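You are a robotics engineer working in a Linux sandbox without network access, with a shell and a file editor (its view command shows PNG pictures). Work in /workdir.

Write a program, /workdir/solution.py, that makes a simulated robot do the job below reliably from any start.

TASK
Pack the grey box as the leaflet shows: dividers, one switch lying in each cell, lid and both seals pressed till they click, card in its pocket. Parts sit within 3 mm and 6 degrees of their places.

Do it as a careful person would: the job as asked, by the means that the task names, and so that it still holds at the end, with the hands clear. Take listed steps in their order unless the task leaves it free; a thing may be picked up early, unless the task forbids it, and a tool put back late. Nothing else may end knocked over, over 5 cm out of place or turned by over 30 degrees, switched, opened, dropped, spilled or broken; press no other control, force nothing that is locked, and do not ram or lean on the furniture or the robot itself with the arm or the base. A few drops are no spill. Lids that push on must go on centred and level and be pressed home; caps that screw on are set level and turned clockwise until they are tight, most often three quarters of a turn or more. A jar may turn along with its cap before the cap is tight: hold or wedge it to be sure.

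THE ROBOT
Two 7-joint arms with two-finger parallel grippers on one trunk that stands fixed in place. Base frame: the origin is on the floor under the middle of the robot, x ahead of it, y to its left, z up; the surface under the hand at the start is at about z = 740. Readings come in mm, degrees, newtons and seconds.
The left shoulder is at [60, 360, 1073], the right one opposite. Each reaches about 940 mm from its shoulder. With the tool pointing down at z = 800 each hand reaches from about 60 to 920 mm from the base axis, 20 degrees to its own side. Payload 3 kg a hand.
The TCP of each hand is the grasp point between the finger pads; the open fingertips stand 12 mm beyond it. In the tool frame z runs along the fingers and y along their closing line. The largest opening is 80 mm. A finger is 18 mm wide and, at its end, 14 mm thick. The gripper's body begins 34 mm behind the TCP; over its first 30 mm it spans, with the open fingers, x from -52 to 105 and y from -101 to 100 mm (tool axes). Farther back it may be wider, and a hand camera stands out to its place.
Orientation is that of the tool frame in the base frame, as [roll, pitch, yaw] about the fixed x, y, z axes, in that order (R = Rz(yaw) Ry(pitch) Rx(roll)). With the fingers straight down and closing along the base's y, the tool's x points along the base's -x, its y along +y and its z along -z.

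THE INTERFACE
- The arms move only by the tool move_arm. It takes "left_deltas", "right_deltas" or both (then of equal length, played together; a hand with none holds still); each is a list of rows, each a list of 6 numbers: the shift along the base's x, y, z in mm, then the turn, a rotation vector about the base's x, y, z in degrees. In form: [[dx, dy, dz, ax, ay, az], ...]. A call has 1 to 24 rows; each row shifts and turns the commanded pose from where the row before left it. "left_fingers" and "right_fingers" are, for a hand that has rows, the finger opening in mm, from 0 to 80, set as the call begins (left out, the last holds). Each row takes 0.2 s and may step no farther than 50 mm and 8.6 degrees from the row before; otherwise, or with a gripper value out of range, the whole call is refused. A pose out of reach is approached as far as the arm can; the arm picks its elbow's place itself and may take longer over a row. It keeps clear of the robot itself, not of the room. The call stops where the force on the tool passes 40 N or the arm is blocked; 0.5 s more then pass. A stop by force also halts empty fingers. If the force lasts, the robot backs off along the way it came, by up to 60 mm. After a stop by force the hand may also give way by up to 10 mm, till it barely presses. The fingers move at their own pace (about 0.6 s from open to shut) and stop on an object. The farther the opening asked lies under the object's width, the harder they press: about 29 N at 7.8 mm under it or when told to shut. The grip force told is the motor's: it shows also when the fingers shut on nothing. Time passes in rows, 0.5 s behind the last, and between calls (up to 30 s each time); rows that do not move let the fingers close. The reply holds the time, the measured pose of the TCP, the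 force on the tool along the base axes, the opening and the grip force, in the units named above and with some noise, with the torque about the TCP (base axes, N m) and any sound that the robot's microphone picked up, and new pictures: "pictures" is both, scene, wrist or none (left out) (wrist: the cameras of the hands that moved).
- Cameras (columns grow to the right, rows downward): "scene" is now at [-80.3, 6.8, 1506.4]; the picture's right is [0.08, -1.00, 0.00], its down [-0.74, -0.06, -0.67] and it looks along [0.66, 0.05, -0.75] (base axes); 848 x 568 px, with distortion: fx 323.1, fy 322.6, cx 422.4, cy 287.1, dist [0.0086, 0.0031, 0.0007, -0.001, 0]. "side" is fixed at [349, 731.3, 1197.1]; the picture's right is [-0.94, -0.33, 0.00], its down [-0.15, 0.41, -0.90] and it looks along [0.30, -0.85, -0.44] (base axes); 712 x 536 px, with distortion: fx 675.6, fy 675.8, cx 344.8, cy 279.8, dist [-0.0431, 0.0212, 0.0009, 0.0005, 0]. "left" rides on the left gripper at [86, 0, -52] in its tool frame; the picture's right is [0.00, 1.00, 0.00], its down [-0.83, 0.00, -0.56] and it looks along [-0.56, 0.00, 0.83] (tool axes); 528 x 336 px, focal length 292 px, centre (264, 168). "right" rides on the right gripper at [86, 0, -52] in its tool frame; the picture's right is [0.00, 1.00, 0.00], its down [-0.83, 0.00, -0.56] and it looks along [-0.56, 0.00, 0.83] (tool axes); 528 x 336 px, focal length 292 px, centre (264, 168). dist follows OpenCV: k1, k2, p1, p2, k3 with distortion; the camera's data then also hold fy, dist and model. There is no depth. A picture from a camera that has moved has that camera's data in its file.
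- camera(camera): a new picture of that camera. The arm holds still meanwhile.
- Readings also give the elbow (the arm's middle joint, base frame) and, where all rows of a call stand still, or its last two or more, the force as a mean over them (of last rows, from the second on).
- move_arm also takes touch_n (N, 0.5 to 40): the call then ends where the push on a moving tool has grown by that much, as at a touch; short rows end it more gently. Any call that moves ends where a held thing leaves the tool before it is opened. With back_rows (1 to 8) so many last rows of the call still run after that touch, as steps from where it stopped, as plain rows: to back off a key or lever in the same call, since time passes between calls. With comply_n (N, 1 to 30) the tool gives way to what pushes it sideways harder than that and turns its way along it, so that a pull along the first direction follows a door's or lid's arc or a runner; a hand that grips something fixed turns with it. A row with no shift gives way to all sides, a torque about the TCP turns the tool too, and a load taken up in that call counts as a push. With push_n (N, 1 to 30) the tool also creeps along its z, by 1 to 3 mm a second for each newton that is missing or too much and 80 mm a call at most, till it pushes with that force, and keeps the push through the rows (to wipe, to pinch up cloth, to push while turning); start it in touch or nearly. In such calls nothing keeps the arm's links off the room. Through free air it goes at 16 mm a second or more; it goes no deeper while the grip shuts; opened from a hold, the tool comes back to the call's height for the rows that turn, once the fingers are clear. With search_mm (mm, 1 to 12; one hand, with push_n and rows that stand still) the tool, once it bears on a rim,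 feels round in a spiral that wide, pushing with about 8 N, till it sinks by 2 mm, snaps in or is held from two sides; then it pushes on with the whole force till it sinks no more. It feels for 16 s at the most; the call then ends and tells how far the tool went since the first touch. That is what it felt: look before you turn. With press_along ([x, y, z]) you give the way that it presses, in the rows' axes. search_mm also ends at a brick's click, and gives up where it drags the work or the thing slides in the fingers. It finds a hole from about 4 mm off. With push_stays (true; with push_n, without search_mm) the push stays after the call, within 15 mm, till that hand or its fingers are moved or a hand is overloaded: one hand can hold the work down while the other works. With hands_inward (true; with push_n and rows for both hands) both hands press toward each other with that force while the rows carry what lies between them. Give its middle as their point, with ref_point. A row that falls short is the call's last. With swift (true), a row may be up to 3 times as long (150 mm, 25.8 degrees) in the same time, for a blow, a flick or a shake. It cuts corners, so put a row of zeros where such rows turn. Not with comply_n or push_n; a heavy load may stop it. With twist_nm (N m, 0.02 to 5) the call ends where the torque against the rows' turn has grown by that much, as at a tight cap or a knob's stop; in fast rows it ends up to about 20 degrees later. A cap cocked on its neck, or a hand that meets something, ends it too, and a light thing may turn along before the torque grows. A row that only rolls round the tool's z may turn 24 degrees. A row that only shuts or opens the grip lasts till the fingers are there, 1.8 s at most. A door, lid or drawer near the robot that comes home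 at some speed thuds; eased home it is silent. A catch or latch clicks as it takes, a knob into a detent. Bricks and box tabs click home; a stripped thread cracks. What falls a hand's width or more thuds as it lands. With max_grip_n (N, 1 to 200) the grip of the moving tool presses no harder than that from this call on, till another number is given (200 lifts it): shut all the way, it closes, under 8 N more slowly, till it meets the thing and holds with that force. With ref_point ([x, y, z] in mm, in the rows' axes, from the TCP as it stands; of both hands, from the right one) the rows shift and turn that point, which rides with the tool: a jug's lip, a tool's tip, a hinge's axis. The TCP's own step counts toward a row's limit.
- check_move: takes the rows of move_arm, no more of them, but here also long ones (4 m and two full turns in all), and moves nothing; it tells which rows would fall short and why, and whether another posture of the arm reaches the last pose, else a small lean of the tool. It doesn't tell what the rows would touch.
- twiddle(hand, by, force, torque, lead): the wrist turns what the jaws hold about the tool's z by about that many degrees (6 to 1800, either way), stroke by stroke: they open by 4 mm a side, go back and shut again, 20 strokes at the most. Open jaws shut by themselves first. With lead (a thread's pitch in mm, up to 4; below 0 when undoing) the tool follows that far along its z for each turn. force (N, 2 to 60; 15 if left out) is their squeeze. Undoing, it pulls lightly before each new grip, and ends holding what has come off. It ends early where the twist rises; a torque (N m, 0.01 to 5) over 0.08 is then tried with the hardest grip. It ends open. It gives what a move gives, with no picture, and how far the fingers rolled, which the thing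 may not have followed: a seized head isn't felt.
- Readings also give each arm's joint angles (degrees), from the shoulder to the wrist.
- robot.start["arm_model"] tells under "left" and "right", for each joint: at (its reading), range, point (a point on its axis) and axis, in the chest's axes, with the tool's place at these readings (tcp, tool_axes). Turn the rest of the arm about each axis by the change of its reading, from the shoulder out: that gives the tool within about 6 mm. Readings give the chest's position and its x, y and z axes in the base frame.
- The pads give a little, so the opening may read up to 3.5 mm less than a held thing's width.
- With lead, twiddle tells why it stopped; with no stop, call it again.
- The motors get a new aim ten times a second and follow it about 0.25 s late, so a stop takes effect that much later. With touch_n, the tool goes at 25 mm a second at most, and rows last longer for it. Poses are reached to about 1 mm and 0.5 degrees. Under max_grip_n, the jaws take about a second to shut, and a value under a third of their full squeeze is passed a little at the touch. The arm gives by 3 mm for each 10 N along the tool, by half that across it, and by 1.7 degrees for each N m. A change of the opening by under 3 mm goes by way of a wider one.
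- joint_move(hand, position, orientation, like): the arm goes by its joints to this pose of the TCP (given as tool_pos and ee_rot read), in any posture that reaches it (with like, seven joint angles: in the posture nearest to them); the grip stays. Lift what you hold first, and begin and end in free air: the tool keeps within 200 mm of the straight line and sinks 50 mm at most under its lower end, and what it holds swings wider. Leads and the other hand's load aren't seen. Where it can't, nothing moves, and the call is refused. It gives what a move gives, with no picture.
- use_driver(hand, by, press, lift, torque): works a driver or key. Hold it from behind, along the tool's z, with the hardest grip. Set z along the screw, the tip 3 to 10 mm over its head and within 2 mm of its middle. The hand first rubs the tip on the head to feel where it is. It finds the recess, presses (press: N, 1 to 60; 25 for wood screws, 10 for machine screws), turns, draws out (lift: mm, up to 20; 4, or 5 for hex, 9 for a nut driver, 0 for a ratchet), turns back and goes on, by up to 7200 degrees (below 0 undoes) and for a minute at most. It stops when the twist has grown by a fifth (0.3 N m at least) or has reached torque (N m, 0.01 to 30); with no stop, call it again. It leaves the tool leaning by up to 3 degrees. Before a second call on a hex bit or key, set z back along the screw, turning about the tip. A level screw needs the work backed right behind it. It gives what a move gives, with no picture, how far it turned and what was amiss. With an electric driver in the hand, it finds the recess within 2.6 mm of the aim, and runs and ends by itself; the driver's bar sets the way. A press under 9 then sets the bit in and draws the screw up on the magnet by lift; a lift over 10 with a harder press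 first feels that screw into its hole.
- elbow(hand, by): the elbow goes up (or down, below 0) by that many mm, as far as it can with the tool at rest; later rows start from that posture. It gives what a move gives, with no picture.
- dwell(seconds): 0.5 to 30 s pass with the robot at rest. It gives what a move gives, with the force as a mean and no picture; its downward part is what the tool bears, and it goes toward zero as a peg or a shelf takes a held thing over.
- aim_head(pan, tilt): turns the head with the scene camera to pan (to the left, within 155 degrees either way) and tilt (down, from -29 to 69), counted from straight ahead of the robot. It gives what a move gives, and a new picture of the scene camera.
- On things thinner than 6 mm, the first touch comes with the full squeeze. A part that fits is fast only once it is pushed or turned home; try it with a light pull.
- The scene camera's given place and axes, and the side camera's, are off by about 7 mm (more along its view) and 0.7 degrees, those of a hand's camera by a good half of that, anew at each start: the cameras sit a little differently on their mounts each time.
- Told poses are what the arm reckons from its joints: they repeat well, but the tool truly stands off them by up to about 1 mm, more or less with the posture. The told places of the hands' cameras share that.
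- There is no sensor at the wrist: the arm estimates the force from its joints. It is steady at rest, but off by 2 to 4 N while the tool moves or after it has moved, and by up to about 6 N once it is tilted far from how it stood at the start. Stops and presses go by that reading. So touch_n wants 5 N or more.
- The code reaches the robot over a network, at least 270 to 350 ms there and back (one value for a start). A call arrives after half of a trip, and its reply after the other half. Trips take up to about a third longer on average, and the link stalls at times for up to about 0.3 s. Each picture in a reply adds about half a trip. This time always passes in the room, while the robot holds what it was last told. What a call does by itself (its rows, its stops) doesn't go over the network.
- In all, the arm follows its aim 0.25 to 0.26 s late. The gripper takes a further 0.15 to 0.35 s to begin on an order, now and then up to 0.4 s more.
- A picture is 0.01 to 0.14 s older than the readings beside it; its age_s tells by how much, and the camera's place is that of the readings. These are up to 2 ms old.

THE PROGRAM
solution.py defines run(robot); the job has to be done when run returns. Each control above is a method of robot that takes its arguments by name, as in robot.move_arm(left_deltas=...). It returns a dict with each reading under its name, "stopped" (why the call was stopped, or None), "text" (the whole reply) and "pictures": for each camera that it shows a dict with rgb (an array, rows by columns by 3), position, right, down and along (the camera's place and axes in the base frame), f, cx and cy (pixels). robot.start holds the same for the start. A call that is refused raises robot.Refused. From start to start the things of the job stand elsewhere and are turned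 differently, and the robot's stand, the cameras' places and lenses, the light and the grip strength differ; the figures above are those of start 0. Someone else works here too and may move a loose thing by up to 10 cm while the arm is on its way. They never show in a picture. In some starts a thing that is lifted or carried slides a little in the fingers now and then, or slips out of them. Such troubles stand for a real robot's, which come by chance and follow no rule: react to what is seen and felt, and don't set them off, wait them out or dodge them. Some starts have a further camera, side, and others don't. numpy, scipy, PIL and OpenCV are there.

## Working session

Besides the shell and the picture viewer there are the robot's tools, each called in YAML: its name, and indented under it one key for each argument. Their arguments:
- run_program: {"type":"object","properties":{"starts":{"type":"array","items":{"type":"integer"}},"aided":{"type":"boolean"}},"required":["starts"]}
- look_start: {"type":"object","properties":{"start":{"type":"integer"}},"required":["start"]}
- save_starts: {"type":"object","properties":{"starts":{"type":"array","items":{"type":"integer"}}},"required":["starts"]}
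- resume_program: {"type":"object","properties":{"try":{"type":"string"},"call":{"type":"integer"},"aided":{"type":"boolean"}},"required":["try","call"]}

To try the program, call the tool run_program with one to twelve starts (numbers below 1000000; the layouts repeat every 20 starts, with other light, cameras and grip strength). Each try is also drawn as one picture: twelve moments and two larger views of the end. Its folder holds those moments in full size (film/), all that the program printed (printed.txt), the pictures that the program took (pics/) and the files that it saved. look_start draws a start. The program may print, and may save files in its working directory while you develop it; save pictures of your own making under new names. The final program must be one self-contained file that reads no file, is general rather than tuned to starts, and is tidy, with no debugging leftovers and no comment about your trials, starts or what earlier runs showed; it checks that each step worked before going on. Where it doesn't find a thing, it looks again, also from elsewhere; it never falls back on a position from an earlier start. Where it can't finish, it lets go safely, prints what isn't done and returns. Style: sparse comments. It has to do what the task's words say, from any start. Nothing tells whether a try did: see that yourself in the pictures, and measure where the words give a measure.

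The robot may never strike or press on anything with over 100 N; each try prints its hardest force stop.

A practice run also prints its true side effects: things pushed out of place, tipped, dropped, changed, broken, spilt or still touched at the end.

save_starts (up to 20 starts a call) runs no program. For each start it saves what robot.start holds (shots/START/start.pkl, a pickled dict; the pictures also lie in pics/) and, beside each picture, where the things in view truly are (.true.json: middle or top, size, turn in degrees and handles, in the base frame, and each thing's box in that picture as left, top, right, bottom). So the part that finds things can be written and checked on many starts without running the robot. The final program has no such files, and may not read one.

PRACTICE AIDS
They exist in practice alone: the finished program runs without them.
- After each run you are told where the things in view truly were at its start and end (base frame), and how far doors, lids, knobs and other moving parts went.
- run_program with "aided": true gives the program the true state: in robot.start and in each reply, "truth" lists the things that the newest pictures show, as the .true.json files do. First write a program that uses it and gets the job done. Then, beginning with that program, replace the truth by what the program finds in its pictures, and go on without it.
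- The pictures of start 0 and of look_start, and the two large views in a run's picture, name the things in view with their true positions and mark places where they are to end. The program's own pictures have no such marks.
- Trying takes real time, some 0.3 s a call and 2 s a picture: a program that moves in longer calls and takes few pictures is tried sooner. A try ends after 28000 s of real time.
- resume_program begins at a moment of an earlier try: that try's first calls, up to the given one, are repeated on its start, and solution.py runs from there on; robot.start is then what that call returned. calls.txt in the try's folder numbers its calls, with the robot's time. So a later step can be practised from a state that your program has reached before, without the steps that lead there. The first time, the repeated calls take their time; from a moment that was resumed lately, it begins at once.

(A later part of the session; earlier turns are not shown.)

```bash
cd /workdir && ls && cat build.sh && wc -l src/* dev/*.py
```

```text
build.sh
dev
pics
runs
shots
solution.py
src
start0
#!/bin/bash
# usage: build.sh [extra files...]   (no args: final, without logger)
cd /workdir; cat src/*.py "$@" > solution.py; python3 -c "import ast;ast.parse(open('solution.py').read())"; wc -l solution.py
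  173 src/a_geometry.py
   88 src/b_models.py
  329 src/c_vision.py
  119 src/d_arm.py
  100 src/e_kinds.py
  206 src/f_bench.py
  215 src/g_task.py
   29 dev/base0.py
   28 dev/base1.py
   17 dev/cam.py
   30 dev/col.py
   14 dev/ed.py
   23 dev/fitbox.py
   83 dev/geo.py
   26 dev/k1.py
   12 dev/layouts.py
   51 dev/logger.py
   31 dev/m2.py
   41 dev/m3.py
   25 dev/m4.py
   16 dev/mont.py
   65 dev/off.py
   12 dev/restore.py
   26 dev/resume.py
   20 dev/score.py
   12 dev/show.py
   23 dev/t1.py
    8 dev/t2.py
    7 dev/tr.py
   19 dev/x1.py
   10 dev/x2.py
   18 dev/x_survey.py
   12 dev/zoom.py
 1888 total
```

```bash
cd /workdir && cat src/a_geometry.py src/b_models.py
```

```text
"""Packs the switch box: dividers, six switches, lid, two seals and the kanban card.

Lengths are in mm, angles in degrees. A pose is a 4 x 4 matrix in the base frame.
"""
import itertools
from collections import namedtuple
from functools import cache

import cv2
import numpy as np
from scipy.ndimage import gaussian_filter1d
from scipy.optimize import least_squares, linear_sum_assignment
from scipy.spatial import ConvexHull
from scipy.spatial.transform import Rotation


# ---------------------------------------------------------------- poses

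def shift(x=0.0, y=0.0, z=0.0):
    pose = np.eye(4)
    pose[:3, 3] = x, y, z
    return pose


def turn(x=0.0, y=0.0, z=0.0):
    pose = np.eye(4)
    pose[:3, :3] = cv2.Rodrigues(np.radians([x, y, z]))[0]
    return pose


def raised(pose, by):
    return shift(z=by) @ pose


def nudge(six):
    return shift(*six[:3]) @ turn(*six[3:])


def six_of(pose):
    return np.r_[pose[:3, 3], Rotation.from_matrix(pose[:3, :3]).as_rotvec(degrees=True)]


def inv(pose):
    return np.linalg.inv(pose)


def apply(pose, points):
    return np.asarray(points, float) @ pose[:3, :3].T + pose[:3, 3]


def yaw_of(pose):
    return np.degrees(np.arctan2(pose[1, 0], pose[0, 0]))


def tilt_of(pose):
    return np.degrees(np.arccos(np.clip(pose[2, 2], -1, 1)))


def levelled(pose, pivot):
    """The pose turned upright about one of its own points."""
    return shift(*apply(pose, pivot)) @ turn(z=yaw_of(pose)) @ shift(*-np.array(pivot))


def wrap(angle, period=360):
    return (angle + period / 2) % period - period / 2


def norm(vectors):
    return np.linalg.norm(vectors, axis=-1)


def unit(vector):
    return vector / max(norm(vector), 1e-9)


def step_between(a, b):
    """The shift and the turn, both in base axes, that take pose a to pose b."""
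    return np.r_[b[:3, 3] - a[:3, 3], Rotation.from_matrix(b[:3, :3] @ a[:3, :3].T).as_rotvec(degrees=True)]


def stepped(pose, step):
    moved = turn(*step[3:]) @ pose
    moved[:3, 3] = pose[:3, 3] + step[:3]
    return moved


# ---------------------------------------------------------------- shapes

class Solid:
    """A convex body of one colour, with sample points along its edges."""

    def __init__(self, corners, paint, spacing=2.5):
        self.corners, self.paint = np.array(corners, float), paint
        hull = ConvexHull(self.corners)
        self.area = hull.area
        self.planes = np.unique(hull.equations.round(5) + 0.0, axis=0)
        samples = []
        for face, others in enumerate(hull.neighbors):
            for k, other in enumerate(others):
                first, second = hull.equations[[face, other], :3]
                if other < face or first @ second > 0.9999:
                    continue
                a, b = self.corners[np.delete(hull.simplices[face], k)]
                count = max(1, int(norm(b - a) / spacing))
                samples += [[a + (b - a) * (i + 0.5) / count, (b - a) / norm(b - a), first, second]
                            for i in range(count)]
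        self.samples = np.array(samples)


def block(xs, ys, zs, paint, spacing=2.5):
    return Solid(list(itertools.product(xs, ys, zs)), paint, spacing)


def ring(centre, radius, axis, count=20):
    angles = (np.arange(count) + 0.5) * 2 * np.pi / count
    circle = np.c_[np.cos(angles), np.sin(angles)] * radius
    return np.insert(circle, axis, 0, axis=1) + centre


class Shape:
    """A union of solids. Lines are further closed outlines drawn on it, each with the normal of its face."""

    def __init__(self, solids, lines=()):
        self.solids = solids
        self.corners = np.vstack([s.corners for s in solids])
        self.middle = (self.corners.min(0) + self.corners.max(0)) / 2
        self.radius = norm(self.corners - self.middle).max()
        self.planes = np.vstack([s.planes for s in solids])
        self.starts = np.cumsum([0] + [len(s.planes) for s in solids[:-1]])
        samples = np.vstack([s.samples for s in solids])
        paints = np.concatenate([[s.paint] * len(s.samples) for s in solids])
        point, _, first, second = samples.transpose(1, 0, 2)
        seam = np.zeros(len(point), bool)
        for a, b in ((first, second), (second, first)):
            onward = b - a * np.sum(a * b, 1, keepdims=True)
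            seam |= self.clearance(point + 0.3 * onward / norm(onward)[:, None] - 0.02 * a) < 0
        samples, paints = list(samples[~seam]), list(paints[~seam])
        for outline, normal in lines:
            for a, b in zip(outline, np.roll(outline, 1, 0)):
                samples.append([(a + b) / 2, (b - a) / norm(b - a), normal, normal])
                paints.append('line')
        self.point, self.tangent, self.first, self.second = np.array(samples, float).transpose(1, 0, 2)
        self.paint = np.array(paints)
        self.crease = (np.sum(self.first * self.second, 1) < 0.8) & (self.paint != 'black') | (self.paint == 'line')

    def clearance(self, points):
        """About how far each point is outside the shape; below zero inside."""
        heights = points @ self.planes[:, :3].T + self.planes[:, 3]
        return np.maximum.reduceat(heights, self.starts, axis=1).min(1)

    def hides(self, points, eye, margin=-0.05):
        """How much of the way from each point to the eye lies behind the shape, grown by margin; zero if none."""
        near = points @ self.planes[:, :3].T + self.planes[:, 3] - margin
        slope = eye @ self.planes[:, :3].T + self.planes[:, 3] - margin - near
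        slope[np.abs(slope) < 1e-9] = 1e-9
        cross = -near / slope
        enter = np.maximum.reduceat(np.where(slope < 0, cross, 0), self.starts, axis=1).clip(0)
        leave = np.minimum.reduceat(np.where(slope > 0, cross, 1), self.starts, axis=1).clip(None, 1)
        return np.max(leave * (enter < leave), axis=1)

    def filling(self, dice, count):
        """Random points inside the shape, and the paint of each."""
        shares = np.array([solid.area for solid in self.solids])
        solids = np.repeat(self.solids, np.int32(count * shares / shares.sum() + 1))
        points = [dice.dirichlet([1.3 / len(s.corners)] * len(s.corners)) @ s.corners for s in solids]
        return np.array(points), [s.paint for s in solids]

    def edges_from(self, eye):
        """Indices of the edge samples that show from the eye."""
        sight = eye - self.point
        first, second = np.sum(sight * self.first, 1) > 0, np.sum(sight * self.second, 1) > 0
        index = np.flatnonzero((first != second) | (first & second & self.crease))
        return index[self.hides(self.point[index], eye) <= 0]


# ---------------------------------------------------------------- the parts, each about the middle of its foot

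def box_shape():
    solids = [block((-95, 95), (-55, 55), (0, 4), 'grey'),
              block((-36.5, 36.5), (-64.3, -58), (1, 26.5), 'grey'),
              block((-36.5, 36.5), (-70, -68.5), (1, 18), 'grey')]
    for s in (1, -1):
        lug = [(s * x, y, z) for x, z in ((98, 12), (98, 33), (118, 33), (118, 26)) for y in (-13, 13)]
        solids += [block((-98, 98), (s * 55, s * 58), (0, 40), 'grey'),
                   block((s * 95, s * 98), (-55, 55), (0, 40), 'grey'),
                   block((s * 36.5, s * 40.5), (-70, -58), (1, 27.5), 'grey'),
                   Solid(lug, 'grey')]
    return Shape(solids, [(ring((x, 0, 33), 3.75, 2, 12), (0, 0, 1)) for x in (-110, 110)])


def divider_shape(half, slots, mouth):
    """A plate with slots that open at the height mouth and end half way up."""
    neck = mouth + np.sign(16 - mouth) * 3
    solids = [block((-half, half), (-1.5, 1.5), (16, 32 - mouth), 'pale', 1.5)]
    for low, high in zip([-half] + slots, slots + [half]):
        a, b = low in slots, high in slots
        solids.append(Solid([(x, y, z) for gap, z in ((1.9, 16), (1.9, neck), (4.5, mouth))
                             for x in (low + a * gap, high - b * gap) for y in (-1.5, 1.5)], 'pale', 1.5))
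    return Shape(solids)


def switch_shape():
    def turned(*rings):
        return Solid(np.vstack([ring((x, y, 11.1), radius, 1, 16) for x, y, radius in rings]), 'black', 1.5)

    return Shape([turned((-14, -9.8, 11.1), (-14, -2.4, 11.1), (14.5, -9.8, 10.5), (14.5, -2.4, 10.5)),
                  turned((-13.4, -9.8, 8.6), (-13.4, -12.3, 10.3), (-13.4, -17.7, 4.7)),
                  turned((-13.4, -17.7, 4.7), (-13.4, -21.2, 4.7)),
                  block((-20.1, -7.5), (-2.4, 21.1), (4.6, 17.6), 'white', 1.5),
                  block((-7.5, -4.6), (-2.4, 12.6), (4.6, 17.6), 'white', 1.5),
                  block((-4.6, 3.4), (-2.4, 15.2), (4.6, 17.6), 'white', 1.5)])


def lid_shape(foot=0.0, below=()):
    solids = [block((-100.9, 100.9), (-60.95, 60.95), (foot, foot + 9.1), 'yellow'),
              block((-29.5, 29.5), (-4.75, 4.75), (foot + 9.1, foot + 25), 'yellow')]
    solids += [block((s * 100.9, s * 118), (-13.1, 13.1), (foot, foot + 4.55), 'yellow') for s in (1, -1)]
    return Shape([*solids, *below], [(ring((x, 0, foot + 4.55), 3.8, 2, 12), (0, 0, 1)) for x in (-110, 110)])


def seal_shape():
    def turned(*rings):
        return Solid(np.vstack([ring((0, 0, z), radius, 2) for z, radius in rings]), 'red', 1.5)

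    return Shape([turned((13, 6.85), (25, 6.85)), turned((0, 1.2), (3, 2.3), (13, 2.3))])


def finger_shape(opening):
    solids = []
    for s in (1, -1):
        pad = s * opening / 2
        solids += [block((-8.8, 8.8), (pad, pad + s * 14.6), (-8, TIP), 'black'),
                   Solid([(x * half, pad + s * y, z) for half, thick, z in ((8.8, 14.6, -8), (10.5, 28, -30), (10.5, 28, -45))
                          for x in (1, -1) for y in (0, thick)], 'white', 4)]
    return Shape(solids)


@cache
def hand_shape(opening):
    return Shape(finger_shape(opening).solids + [block((-31, 31), (-101, 101), (-100, -34), 'white', 8),
                                                 block((-52, 110), (-28, 28), (-90, -34), 'black', 8),
                                                 block((-55, 55), (-55, 55), (-260, -100), 'white', 16)])


def finger_marks(opening):
    """The white strips beside the pads, which the hand's camera always sees."""
    return Shape([block((8.49, 8.5), (s * (opening / 2 + 9.57), s * (opening / 2 + 14.57)), (-5.8, 9.83), 'white', 0.5)
                  for s in (1, -1)])


TABLE = 740.0
TIP = 10.5
DOWN = turn(y=180)
MOUNT = shift(86.3, 0, -52.1) @ turn(y=-34.2) @ turn(z=90)
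BOX, SWITCH, LID, SEAL = box_shape(), switch_shape(), lid_shape(), seal_shape()
CLOSED_BOX = lid_shape(33.6, BOX.solids)
SHORT, LONG = divider_shape(54.5, [0], 32), divider_shape(94.5, [-32.17, 32.17], 0)
CARD = Shape([block((-36, 36), (-1, 1), (0, 50), 'pink', 1)])
RACK = Shape([block((-70, 70), (-9, 112), (0, 3), 'grey')])
RACK_ROWS = ((CARD, 0), (SHORT, 35), (SHORT, 69), (LONG, 103))
FULL_RACK = Shape(RACK.solids + [Solid(shape.corners + (0, y, 3), shape.solids[0].paint) for shape, y in RACK_ROWS])
```

```bash
cd /workdir && cat src/c_vision.py
```

```text
# ---------------------------------------------------------------- seeing

def ramp(values, zero, one):
    return np.clip((values - zero) / (one - zero), 0, 1)


def paints_of(rgb):
    """How much each pixel looks like each paint, from 0 to 1."""
    rgb = cv2.GaussianBlur(rgb, (0, 0), 0.7)
    logs = np.log(rgb + 8)
    green, blue = logs[..., 1] - logs[..., 0], logs[..., 2] - logs[..., 0]
    light = rgb.mean(2)
    table = ramp(blue, 0.3, 0.45) * ramp(blue - green, -0.08, 0)
    bright = (table > 0.9) & (light > 0.5 * np.median(light))
    light /= np.median(light[bright] if bright.mean() > 0.05 else light)
    plain = ramp(abs(blue), 0.42, 0.27) * ramp(abs(green), 0.3, 0.2)
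    return {'blue': table * ramp(light, 0.35, 0.5),
            'black': ramp(light, 0.6, 0.4),
            'white': plain * ramp(light, 0.6, 1.1),
            'pale': plain * ramp(light, 0.6, 1.1),
            'grey': plain * ramp(light, 0.2, 0.35) * ramp(light, 1.7, 1.3),
            'yellow': ramp(blue - green, -0.25, -0.45) * ramp(abs(green + 0.25), 0.35, 0.25),
            'red': ramp(green, -0.35, -0.55) * ramp(blue, -0.3, -0.5) * ramp(blue - green, -0.5, -0.3),
            'pink': ramp(green, -0.12, -0.27) * ramp(blue - green, -0.06, 0.03) * ramp(blue, -0.75, -0.55)}


def sample(image, pixels, outside=0.0, how=cv2.INTER_LINEAR):
    return cv2.remap(image, pixels.astype(np.float32), None, how, borderValue=outside)


class View:
    """A picture of a hand's camera."""

    def __init__(self, arm, picture):
        self.arm, self.opening = arm, arm.opening
        self.focal, self.centre = picture['f'], np.array([picture['cx'], picture['cy']]) - 0.5
        axes = Rotation.from_matrix(np.c_[picture['right'], picture['down'], picture['along']]).as_matrix()
        self.tool = arm.pose.copy()
        self.tool[:3, :3] = axes @ MOUNT[:3, :3].T
        rgb = picture['rgb'].astype(np.float32)
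        self.size = np.array(rgb.shape[1::-1])
        self.colours = cv2.GaussianBlur(cv2.cvtColor(rgb, cv2.COLOR_RGB2YCrCb), (0, 0), 0.6)
        self.paints = paints_of(rgb)
        self.fingers = (finger_shape(self.opening), self.tool)

    @property
    def camera(self):
        return self.tool @ self.arm.mount

    @property
    def eye(self):
        return self.camera[:3, 3]

    @property
    def field(self):
        """The middle and the radius of the patch of table that the picture shows well."""
        return self.onto(apply(self.camera, (0, 0, 100)), TABLE), 1.1 * (self.eye[2] - TABLE)

    def lens(self, points):
        return points[..., :2] / np.maximum(points[..., 2:], 1) * self.focal + self.centre

    def project(self, points):
        return self.lens(apply(inv(self.camera), points))

    def onto(self, points, height):
        """Where the lines of sight through the points meet a level plane."""
        rays = points - self.eye
        return self.eye + rays * (height - self.eye[2]) / np.minimum(rays[..., 2:], -1)

    def blobs(self, paint, height):
        """Where the largest patches of a paint would be, were they at this height."""
        _, _, stats, middles = cv2.connectedComponentsWithStats(np.uint8(self.paints[paint] > 0.5))
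        rays = [np.r_[middles[k] - self.centre, self.focal] for k in np.argsort(-stats[:, 4])[1:4] if stats[k, 4] > 60]
        return [self.onto(apply(self.camera, ray), height) for ray in rays]

    def shows(self, points, border=4):
        pixels = self.project(points)
        return ((pixels > border) & (pixels < self.size - border)).all(-1)

    def covered(self, bodies, grow=7):
        mask = np.zeros(self.size[::-1], np.uint8)
        for shape, pose in bodies:
            for solid in shape.solids:
                fill(mask, self.project(apply(pose, solid.corners)), 1)
        return cv2.dilate(mask, np.ones((grow, grow))) > 0


def fill(image, points, value):
    cv2.fillConvexPoly(image, cv2.convexHull(np.int32(np.clip(points, -4000, 4000) * 8)), value, shift=3)


def matches(view, shape, poses, radius, blinds):
    """Slides the painted outline of a shape over the picture. Gives (score, pose) for the best places."""
    middle = apply(poses[0], shape.middle)
    cell = max(shape.radius / 22, radius / 150)
    outlines = []
    for pose in poses:
        solids = sorted(shape.solids, key=lambda s: -norm(apply(pose, s.corners.mean(0)) - view.eye))
        outlines.append([(s.paint, (view.onto(apply(pose, s.corners), middle[2]) - middle)[:, :2] / cell) for s in solids])
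    half = min(int(max(abs(points).max() for outline in outlines for _, points in outline)), 60) + 5
    span = int(radius / cell) + 1
    ticks = np.arange(-half - span, half + span + 1) * cell
    pixels = view.project(middle + np.dstack([*np.meshgrid(ticks, ticks), np.zeros((len(ticks),) * 2)]))
    hidden = view.covered([view.fingers, *blinds], 3)
    names = sorted({s.paint for s in shape.solids})
    seen = [sample(np.where(hidden, 0.3, view.paints[name]), pixels, 0.3) for name in names]
    scores = []
    for outline in outlines:
        labels = np.zeros((2 * half + 1,) * 2, np.uint8)
        for paint, points in outline:
            fill(labels, points + half, names.index(paint) + 1)
        around = cv2.dilate(labels, np.ones((7, 7))) > 0
        score = 0
        for label, image in enumerate(seen, 1):
            inside, outside = labels == label, around & (labels != label)
            weights = np.float32(inside / max(inside.sum(), 1) - outside / max(outside.sum(), 1))
            score = score + cv2.matchTemplate(image, weights, cv2.TM_CCORR) / len(names)
        scores.append(score)
    best, which = np.max(scores, 0), np.argmax(scores, 0)
    found = []
    while len(found) < 14 and best.max() > 0.25:
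        row, column = np.unravel_index(best.argmax(), best.shape)
        found.append((best.max(), shift((column - span) * cell, (row - span) * cell) @ poses[which[row, column]]))
        cv2.circle(best, (int(column), int(row)), int(shape.radius / cell), 0, -1)
    return found


def search(view, shape, rest, near, radius, blinds=()):
    """Places within radius of near where the picture looks like the shape, resting on the table as given."""
    def turned(place, step):
        spin = [0] if shape is SEAL and abs(rest[2, 2]) > 0.99 else np.arange(0, 360, step)
        centred = shift(*-apply(rest, shape.middle)[:2]) @ rest
        return [shift(place[0], place[1], view.arm.table) @ turn(z=yaw) @ centred for yaw in spin]

    found = []
    for _, rough in matches(view, shape, turned(near, 15), radius, blinds):
        found += matches(view, shape, turned(apply(rough, shape.middle), 5), shape.radius / 3, blinds)[:1]
    return sorted(found, key=lambda entry: -entry[0])


class Outline:
    """The samples on a shape's edges that show in a view."""

    def __init__(self, view, shape, pose, blinds):
        index = shape.edges_from(apply(inv(pose), view.eye))
        index = index[view.shows(apply(pose, shape.point[index]))]
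        for blind, place in blinds:
            local = inv(place)
            index = index[blind.hides(apply(local @ pose, shape.point[index]), apply(local, view.eye), 0.8) <= 0]
        self.view, self.points = view, shape.point[index]
        self.pixels = view.project(apply(pose, self.points))
        along = view.project(apply(pose, self.points + 0.1 * shape.tangent[index])) - self.pixels
        self.along = along / np.maximum(norm(along), 1e-9)[:, None]
        self.across = self.along[:, ::-1] * (1, -1)

    def drift(self, in_camera):
        """How far the edges would move, in pixels, were the shape at this pose in the camera's frame."""
        return np.sum((self.view.lens(apply(in_camera, self.points)) - self.pixels) * self.across, 1)

    def colours(self, steps):
        lines = self.pixels[:, None] + self.across[:, None] * steps[:, None]
        return sum(sample(self.view.colours, np.clip(lines + self.along[:, None] * k, 2, self.view.size - 3),
                          how=cv2.INTER_CUBIC) for k in (-1, 0, 1)) / 3


class Fit:
    """Moves a shape until its edges lie on those in the views.

    spread is how far the pose may be off, as shifts and turns in the axes of frame.
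    support is the share of the shape's visible edges that the pictures bear out.
    """

    def __init__(self, views, shape, pose, spread, blinds=(), frame=None, on_fingers=False):
        self.shape = shape
        self.sights = [(view, blinds if on_fingers else [view.fingers, *blinds]) for view in views]
        frame = shift(*apply(pose, shape.middle)) if frame is None else frame
        self.moved = lambda x: frame @ nudge(x) @ inv(frame) @ pose
        self.spread, self.x = np.array(spread, float), np.zeros(6)
        self.pose, self.support = pose, 0.0
        dice = np.random.default_rng(0)
        for scale in (1, 0.25, 0, 0, 0):
            if not self.trace():
                return
            self.x += self.leap(dice, scale) if scale else self.polish()
            self.pose = self.moved(self.x)
        if self.trace():
            self.snap()
            self.support = float(np.mean(self.weight * ramp(abs(self.offset), 1.6, 0.8)))

    @property
    def evidence(self):
        return self.count * (self.support - 0.35)

    def trace(self):
        outlines = [Outline(view, self.shape, self.pose, blinds) for view, blinds in self.sights]
        self.outlines = [outline for outline in outlines if len(outline.points)]
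        self.count = sum(len(outline.points) for outline in outlines)
        if self.count < 12:
            return False
        poses = [self.moved(self.x + step) for step in np.eye(6) * 0.01]
        self.rates = np.hstack([[o.drift(inv(o.view.camera) @ pose) for pose in poses] for o in self.outlines]).T / 0.01
        return True

    def profiles(self, reach):
        """The contrast across each edge in half-pixel steps, and the same with only its peaks left."""
        steps = np.arange(-2 * reach - 1, 2 * reach + 2) / 2
        colours = np.vstack([outline.colours(steps) for outline in self.outlines])
        contrast = norm(colours[:, 2:] - colours[:, :-2])
        peaks = (contrast >= np.roll(contrast, 1, 1)) & (contrast > np.roll(contrast, -1, 1))
        peaks[:, [0, -1]] = False
        return steps[1:-1], contrast, contrast * peaks

    def leap(self, dice, scale):
        """The best of many random steps, narrowed down in rounds."""
        reach = int(np.clip(1.5 * scale * np.max(abs(self.rates) @ self.spread), 4, 60))
        peaks = ramp(self.profiles(reach)[2], 3, 14)
        ranges = 3 * np.linalg.svd(self.rates * self.spread, compute_uv=False) / np.sqrt(self.count)
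        best = np.zeros((12, 6))
        for width in scale * np.array([1, 0.4, 0.15]):
            tries = np.vstack([best, np.repeat(best, 120, 0) + dice.uniform(-1.5, 1.5, (1440, 6)) * self.spread * width])
            blur = max(1.2, 1.3 * np.max((np.cumprod(ranges * width) / 1000) ** (1 / np.arange(1, 7))))
            strength = np.minimum(gaussian_filter1d(peaks, blur, axis=1) * blur * 2.5, 1)
            columns = np.clip(np.int32(2 * (tries @ self.rates.T + reach) + 0.5), 0, 4 * reach)
            score = strength[np.arange(self.count), columns].mean(1)
            best = tries[np.argsort(0.004 * norm((self.x + tries) / self.spread) ** 2 - score)[:12]]
        return best[0]

    def snap(self):
        steps, contrast, peaks = self.profiles(3)
        best = np.clip(np.argmax(np.minimum(peaks, 14) * np.exp(-steps ** 2 / 4), 1), 1, len(steps) - 2)
        before, at, after = (contrast[np.arange(self.count), best + k] for k in (-1, 0, 1))
        self.offset = steps[best] + np.clip((before - after) / np.minimum(before - 2 * at + after, -1e-6), -1, 1) / 4
        self.weight = ramp(peaks[np.arange(self.count), best], 2.5, 7)

    def polish(self):
        self.snap()
        step = np.zeros(6)
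        for _ in range(4):
            trust = self.weight / (1 + ((self.offset - self.rates @ step) / 0.5) ** 2) * min(2, 150 / self.count)
            weighted = self.rates.T * trust
            step = np.linalg.solve(weighted @ self.rates + np.diag(self.spread ** -2),
                                   weighted @ self.offset - self.x / self.spread ** 2)
        return step

    def misses(self, mount, pose):
        """How far the matched edges would be off, in pixels, with this camera mount and this pose."""
        drift = np.concatenate([o.drift(inv(o.view.tool @ mount) @ pose) for o in self.outlines])
        return self.weight * (drift - self.offset)


def calibrate(arm, views, fits):
    """Finds how the camera sits on the hand from views of the box and the fingers. Gives the box's pose."""
    start = shift(*fits[0].pose[:2, 3], TABLE) @ turn(z=yaw_of(fits[0].pose))

    def misses(x, marks):
        spread = (3, 3, 6, 0.5, 0.5, 0.5, 50, 50, 1 if marks else 0.1, 0.01, 0.01, 50)
        mount = MOUNT @ nudge(x[:6])
        return np.concatenate([fit.misses(mount, start @ nudge(x[6:])) for fit in fits] + [x / spread]
                              + [m.misses(mount, view.tool) for m, view in zip(marks, views) if m.support > 0.6])

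    x = least_squares(misses, np.zeros(12), loss='soft_l1', args=([],)).x
    arm.mount = MOUNT @ nudge(x[:6])
    marks = [Fit([v], finger_marks(v.opening), v.tool, (0.7, 0.7, 3, 0.1, 0.1, 0.1), on_fingers=True) for v in views]
    note('marks', [(round(m.support, 2), m.x[:3]) for m in marks])  # dev
    for loss in ('soft_l1', 'cauchy'):
        x = least_squares(misses, x, loss=loss, args=(marks,)).x
    arm.mount, arm.table = MOUNT @ nudge(x[:6]), TABLE + x[8]
    return start @ shift(*x[6:9]) @ turn(z=x[11])


def votes(view, paints, voxels, bodies, clutter):
    """For each paint and voxel, how much the view speaks for (up to 1) or against (down to -2) a thing there."""
    rays = np.dstack([*np.meshgrid(*map(np.arange, view.size)), np.full(view.size[::-1], view.focal)]) - (*view.centre, 0)
    ground = view.onto(apply(view.camera, rays), TABLE)
    cover = np.zeros(view.size[::-1], np.float32)
    for shape, pose in [view.fingers, *bodies]:
        mask = view.covered([(shape, pose)])
        behind = shape.hides(apply(inv(pose), ground[mask]), apply(inv(pose), view.eye), 0.5)
        cover[mask] = np.maximum(cover[mask], behind * (view.eye[2] - TABLE))
    alike = view.covered([(shape, pose) for shape, pose in bodies if shape.solids[0].paint in paints]) | clutter(ground)
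    pixels = view.project(voxels).reshape(len(voxels), -1, 2)
    shown = voxels[..., 2] > TABLE - 2 + sample(cover, pixels, 1000, cv2.INTER_NEAREST).reshape(voxels.shape[:3])
    total = sum(view.paints[paint] for paint in paints)
    maps = [np.minimum(3 * (0.4 * view.paints[paint] + 0.6 * total) - 2, np.float32(~alike)) for paint in paints]
    return np.array([sample(image, pixels).reshape(shown.shape) * shown for image in maps]) - 0.1 * ~shown


def locate(views, shape, near, radius, bodies, clutter):
    """Looks for a shape that may lie any way up, also on or against other things. Gives (merit, fit) or None."""
    cell = max(1.8, shape.radius / 25)
    corner = np.array([near[0] - radius, near[1] - radius, TABLE - cell])
    size = np.int32(np.array([2 * radius, 2 * radius, 60 + shape.radius]) / cell)
    voxels = corner + cell * np.moveaxis(np.indices(size), 0, -1)
    dice = np.random.default_rng(0)
    points, paints = shape.filling(dice, 120)
    names, layer = np.unique(paints, return_inverse=True)
    field = np.mean([votes(view, names, voxels, bodies, clutter) for view in views], axis=0)
    field[:, [0, -1]] = field[:, :, [0, -1]] = field[..., [0, -1]] = -1
    odds = field.max(0).clip(0).ravel() ** 4
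    if not odds.any():
        return None

    def score(turns, middles):
        index = np.int32((middles[:, None] + (points - shape.middle) @ turns.swapaxes(1, 2) - corner) / cell + 0.5)
        return field[(layer, *np.moveaxis(index.clip(0, size - 1), -1, 0))].mean(1)

    turns = Rotation.from_quat(dice.normal(size=(30000, 4))).as_matrix()
    middles = dice.choice(voxels.reshape(-1, 3), len(turns), p=odds / odds.sum())
    middles -= np.einsum('nij,nj->ni', turns, dice.choice(points, len(turns)) - shape.middle)
    for count, scale in zip(np.geomspace(300, 40, 24).astype(int), np.geomspace(0.3, 0.015, 24)):
        best = np.repeat(np.argsort(-score(turns, middles))[:count], 40)
        steps = dice.normal(size=(len(best), 6)) * scale * np.tile(np.linspace(0, 1, 40), count)[:, None]
        turns = Rotation.from_rotvec(steps[:, 3:]).as_matrix() @ turns[best]
        middles = middles[best] + steps[:, :3] * shape.radius / 2.5
        best = score(turns, middles).reshape(count, 40).argmax(1) + 40 * np.arange(count)
        turns, middles = turns[best], middles[best]
    found, tried, scores = [], [], score(turns, middles)
    for k in np.argsort(-scores):
        pose = shift(*middles[k])
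        pose[:3, :3] = turns[k]
        if len(found) < 12 and scores[k] > 0 and all(norm(step_between(pose, other)) > 10 for other in tried):
            tried.append(pose)
            fit = Fit(views, shape, pose @ shift(*-shape.middle), (2, 2, 2, 6, 6, 6), bodies, pose)
            fit = Fit(views, shape, fit.pose, (1, 1, 1, 3, 3, 3), bodies)
            found.append((fit.support + scores[k] / 2, fit))
    note('locate', [(round(float(m), 2), round(f.support, 2), f.count) for m, f in sorted(found, key=lambda e: -e[0])[:4]])  # dev
    return max(found, key=lambda entry: entry[0], default=None)
```

```bash
cd /workdir && cat src/d_arm.py src/e_kinds.py
```

```text
# ---------------------------------------------------------------- an arm

class Trouble(Exception):
    """A step did not go as it should."""


def upright(x, y, z, heading=0.0):
    return shift(x, y, z) @ turn(z=heading) @ DOWN


def lean_of(pose):
    """The shortest turn that takes straight down to the tool's z."""
    return unit(np.cross((0, 0, -1), pose[:3, 2])) * (180 - tilt_of(pose))


class Arm:
    def __init__(self, robot, side):
        self.robot, self.side = robot, side
        self.sign = 1 if side == 'left' else -1
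        self.shoulder = np.array([60, 360 * self.sign, 1073])
        self.mount, self.table = MOUNT, TABLE
        self.load, self.clicked = None, False
        self.read(robot.start)
        self.aim = self.pose

    def read(self, reply):
        self.pose = shift(*reply[f'{self.side}_tool_pos'])
        self.pose[:3, :3] = Rotation.from_euler('xyz', reply[f'{self.side}_ee_rot'], degrees=True).as_matrix()
        self.opening = reply[f'{self.side}_opening']
        self.force = np.array(reply[f'{self.side}_wrist_force'])
        self.clicked |= any(sound in str(reply.get('heard')) for sound in ('snap', 'click'))

    def twist(self, pose):
        """The tool's heading, counted so that the wrist can turn there, and how far that is from mid-range."""
        out = pose[:3, 3] - self.shoulder
        middle = np.degrees(np.arctan2(out[1], out[0])) - 45 * self.sign
        off = wrap(yaw_of(turn(*-lean_of(pose)) @ pose @ DOWN) - middle)
        return middle + off, abs(off)

    def path(self, start, goal, pace=45.0, swing=8.0):
        a, b = (np.r_[pose[:3, 3], lean_of(pose), self.twist(pose)[0]] for pose in (start, goal))
        count = int(max(norm((b - a)[:3]) / pace, norm((b - a)[3:]) / swing) + 0.999999)
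        return [shift(*p[:3]) @ turn(*p[3:6]) @ turn(z=p[6]) @ DOWN for p in np.linspace(a, b, count + 1)]

    def rows(self, goals, *speeds):
        paths = [self.path(a, b, *speeds) for a, b in zip((self.aim,) + goals, goals)]
        return [step_between(a, b).tolist() for path in paths for a, b in zip(path, path[1:])]

    def go(self, *goals, pace=45.0, rest=0, fingers=None, look=False, **options):
        rows = self.rows(goals, pace) + [[0] * 6] * (rest + look) or [[0] * 6]
        if fingers is not None:
            options[f'{self.side}_fingers'] = float(fingers)
        for first in range(0, len(rows), 24):
            if look and first + 24 >= len(rows):
                options['pictures'] = 'wrist'
            reply = self.robot.move_arm(**{f'{self.side}_deltas': rows[first:first + 24]}, **options)
            self.read(reply)
            if reply['stopped']:
                break
        self.aim = goals[-1] if goals else self.aim
        lag = step_between(self.aim, self.pose)
        if reply['stopped'] or norm(lag[:3]) > 2.5:
            self.aim = stepped(self.aim, lag * (1, 1, 1, 0, 0, 0))
        if norm(lag[3:]) > 1.2:
            self.aim = stepped(self.aim, lag * (0, 0, 0, 1, 1, 1))
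        if self.load:
            self.load.pose = self.pose @ inv(self.load.grasp)
            if self.opening < self.load.width / 4:
                self.load = None
                raise Trouble('a part slipped out of the fingers')
        if reply['stopped'] and not {'touch_n', 'push_n'} & set(options):
            raise Trouble(reply['stopped'])
        return reply

    def look(self, *goals, **options):
        return View(self, self.go(*goals, look=True, **options)['pictures'][self.side])

    def way(self, goal, height):
        """Up, across and down, so that the tool travels at least this high over the table."""
        level = max(self.table + height, min(self.aim[2, 3], goal[2, 3]))
        return [raised(pose, max(0, level - pose[2, 3])) for pose in (self.aim, goal)] + [goal]

    def feel(self, *goals, force=7.0, pace=5.0):
        """A slow move that ends at a touch; tells whether it did. The next move makes up for the arm's lag."""
        touched = self.go(*goals, pace=pace, touch_n=force)['stopped'] is not None
        if touched: note('   feel', touched, step_between(goals[-1], self.pose), self.force)  # dev
        self.aim = stepped(self.aim, step_between(self.aim, self.pose) * (0.5, 0.5, 0.5, 0, 0, 0))
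        return touched

    def grip(self, opening):
        self.go(fingers=opening)
        return self.opening

    def release(self, room=10.0):
        opening, self.load = self.load.width + room, None
        self.grip(opening)

    def press(self, force, seconds=1.0, **options):
        reply = self.go(rest=int(seconds * 5), push_n=force, press_along=[0, 0, -1], **options)
        note('   press', self.pose[:3, 3], self.force, reply['stopped'])  # dev
        return reply

    def strain(self, pose):
        """A cost that grows toward the end of the arm's reach and of the wrist's turn."""
        axis = pose[:3, 2]
        flange = pose[:3, 3] - 207 * axis - self.shoulder
        along = flange @ axis
        stretch = np.hypot(along, norm(flange - along * axis) - 88)
        twist = self.twist(pose)[1]
        if not 240 < stretch < 700 or twist > 157:
            return np.inf
        return 6 * ramp(stretch, 620, 700) ** 2 + 3 * ramp(twist, 100, 157) ** 2 + stretch / 500

    def reaches(self, *goals):
        reply = self.robot.check_move(**{f'{self.side}_deltas': self.rows(goals, 300, 80)[:24]})
        if f'{self.side} hand would fall short' in reply: note('   check', reply.get(f'{self.side} hand would fall short'))  # dev
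        return f'{self.side} hand would fall short' not in reply


# ---------------------------------------------------------------- how the parts are held and where they go

# grasp is the tool's pose in the part's frame, width what lies between the pads and room how much wider they open.
# tip is how the part tips as the fingers shut on it.
Hold = namedtuple('Hold', 'grasp width cost room tip')
Slot = namedtuple('Slot', 'step kind places')


def pinches(point, frames, pitches, width, cost=0.0, back=6.0, room=10.0):
    """Holds that close along the y of each frame, pitched about it, with the TCP that far back from the point."""
    return [Hold(shift(*point) @ frame @ DOWN @ turn(y=pitch) @ shift(z=-back), width, cost, room, np.eye(4))
            for frame in frames for pitch in pitches]


def rocked(angle):
    """A switch tipped over the edge of its cover, which lets the fingers clear the wall of its cell."""
    return shift(y=-2.4) @ turn(x=-angle) @ shift(y=2.4)


class Kind:
    """A part goes into the box in one of its grasps; the other holds serve to bring it into a better place first.

    It is lowered by way of the stages, each a shift along its x and a height over its seat.
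    """

    def __init__(self, name, shape, grasps, others, stages):
        self.name, self.shape, self.grasps, self.stages = name, shape, grasps, stages
        self.racked = shape in (SHORT, LONG, CARD)
        self.holds = grasps + [hold for hold in others if
                               hand_shape(hold.width + 2).clearance(apply(inv(hold.grasp), shape.point)).min() > 0]


AHEAD, ABOUT = [np.eye(4)], [turn(z=180)]
ALONG_Y, ALONG_X = AHEAD + ABOUT, [turn(z=90), turn(z=-90)]
ALONG_Z, ANY_SIDE = [turn(x=90), turn(x=-90)], [turn(z=yaw) for yaw in range(0, 360, 15)]
STRAIGHT, LEANING, ROUND = (0, 10, -10), (20, -20, 30, -30, 40, -40), range(0, 360, 15)


def divider_kind(name, shape, off, pitches):
    grasps = pinches((-off, 0, 24), AHEAD, pitches, 3) + pinches((off, 0, 24), ABOUT, pitches, 3)
    others = []
    for x in np.array([-1, -0.4, 0.4, 1]) * shape.corners[:, 0].max() * 0.8:
        others += pinches((x, 0, 16), ALONG_Y, ROUND, 3, cost=1, back=13)
        others += pinches((x, 0, 16), ALONG_Z, (0, 180), 32, cost=3, back=TIP, room=8)
    return Kind(name, shape, grasps, others, ((0, 48), (0, 39), (0, 33), (2, 32.5), (-2, 31.5), (0, 30), (0, -3)))


def switch_kind():
    grasps = pinches((14.5, -6.1, 19), AHEAD, STRAIGHT, 7.4) + pinches((14.5, -6.1, 19), ABOUT, STRAIGHT, 7.4, cost=3)
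    grasps += [hold._replace(room=4.5, cost=hold.cost + 2 + angle / 6, tip=rocked(angle))
               for hold in grasps[::3] for angle in (0, 4, 7, 10, 13)]
    others = (pinches((14.5, -6.1, 11.1), ALONG_Y, ROUND, 7.4, cost=1, back=12)
              + pinches((-8.35, 8, 11.1), ALONG_X, ROUND, 23.5, cost=1, back=8)
              + pinches((-13.8, 11, 11.1), ALONG_Z, ROUND, 13, cost=2, back=8)
              + pinches((6, -6.1, 11.1), ALONG_Z, ROUND, 21.6, cost=3, back=8)
              + pinches((0, -6.1, 11.1), ALONG_X, ROUND, 49.4, cost=5, back=7))
    return Kind('switch', SWITCH, grasps, others, ((0, 46), (0, 40), (0, 15), (0, 0)))


SHORT_DIVIDER = divider_kind('short divider', SHORT, 16, STRAIGHT + LEANING[:2])
LONG_DIVIDER = divider_kind('long divider', LONG, 12, STRAIGHT)
DOOR_SWITCH = switch_kind()
BOX_LID = Kind('lid', LID, pinches((0, 0, 17), ALONG_Y, STRAIGHT, 9.8), pinches((0, 0, 19), ALONG_Y, LEANING, 9.8),
               ((0, 28), (0, 18), (0, 10), (0, -2)))
PUSH_SEAL = Kind('seal', SEAL, pinches((0, 0, 21.5), ANY_SIDE, STRAIGHT + LEANING[:4], 13.2),
                 pinches((0, 0, 2.5), ALONG_Y, (75, 90, -75, -90), 4.6, back=7)
                 + pinches((0, 0, 20), ALONG_Y, ROUND, 13.2, cost=1, back=7),
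                 ((0, 28), (0, 22), (0, 16), (0, 4)))
KANBAN = Kind('card', CARD, pinches((0, 0, 46), ALONG_Y, STRAIGHT, 1.5),
              [hold for point in itertools.product((-27, 27), [0], (9, 41)) for hold in pinches(point, ALONG_Y, ROUND, 1.5, 1)]
              + pinches((0, 0, 11), ALONG_X, (90, -90), 72, cost=4, back=TIP, room=8),
              ((0, 46), (0, 36), (0, 27), (0, 18), (0, -4)))


def slots(step, kind, points, turns):
    return [Slot(step, kind, [shift(*point) @ way for way in turns]) for point in points]


LEAFLET = (slots('the short dividers', SHORT_DIVIDER, [(x, 0, 4) for x in (-32.17, 32.17)], ALONG_X)
           + slots('the long divider', LONG_DIVIDER, [(0, 0, 4)], AHEAD)
           + slots('the back row of switches', DOOR_SWITCH, [(x, 28.25, 4) for x in (-64.33, 0, 64.33)], AHEAD)
           + slots('the front row of switches', DOOR_SWITCH, [(x, -28.25, 4) for x in (-64.33, 0, 64.33)], AHEAD)
           + slots('the lid', BOX_LID, [(0, 0, 33.6)], ALONG_Y)
           + slots('the seals', PUSH_SEAL, [(x, 0, 25.2) for x in (-110, 110)], ANY_SIDE[::2])
           + slots('the card', KANBAN, [(0, -66.4, 4)], AHEAD))


class Part:
    """grasp is the tool's pose in the part's frame while it is held; place is its pose in the box's once packed."""

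    def __init__(self, kind, pose):
        self.kind, self.shape, self.pose = kind, kind.shape, pose
        self.grasp = self.width = self.slot = self.place = None
        self.corrections = 0

    @property
    def middle(self):
        return apply(self.pose, self.shape.middle)
```

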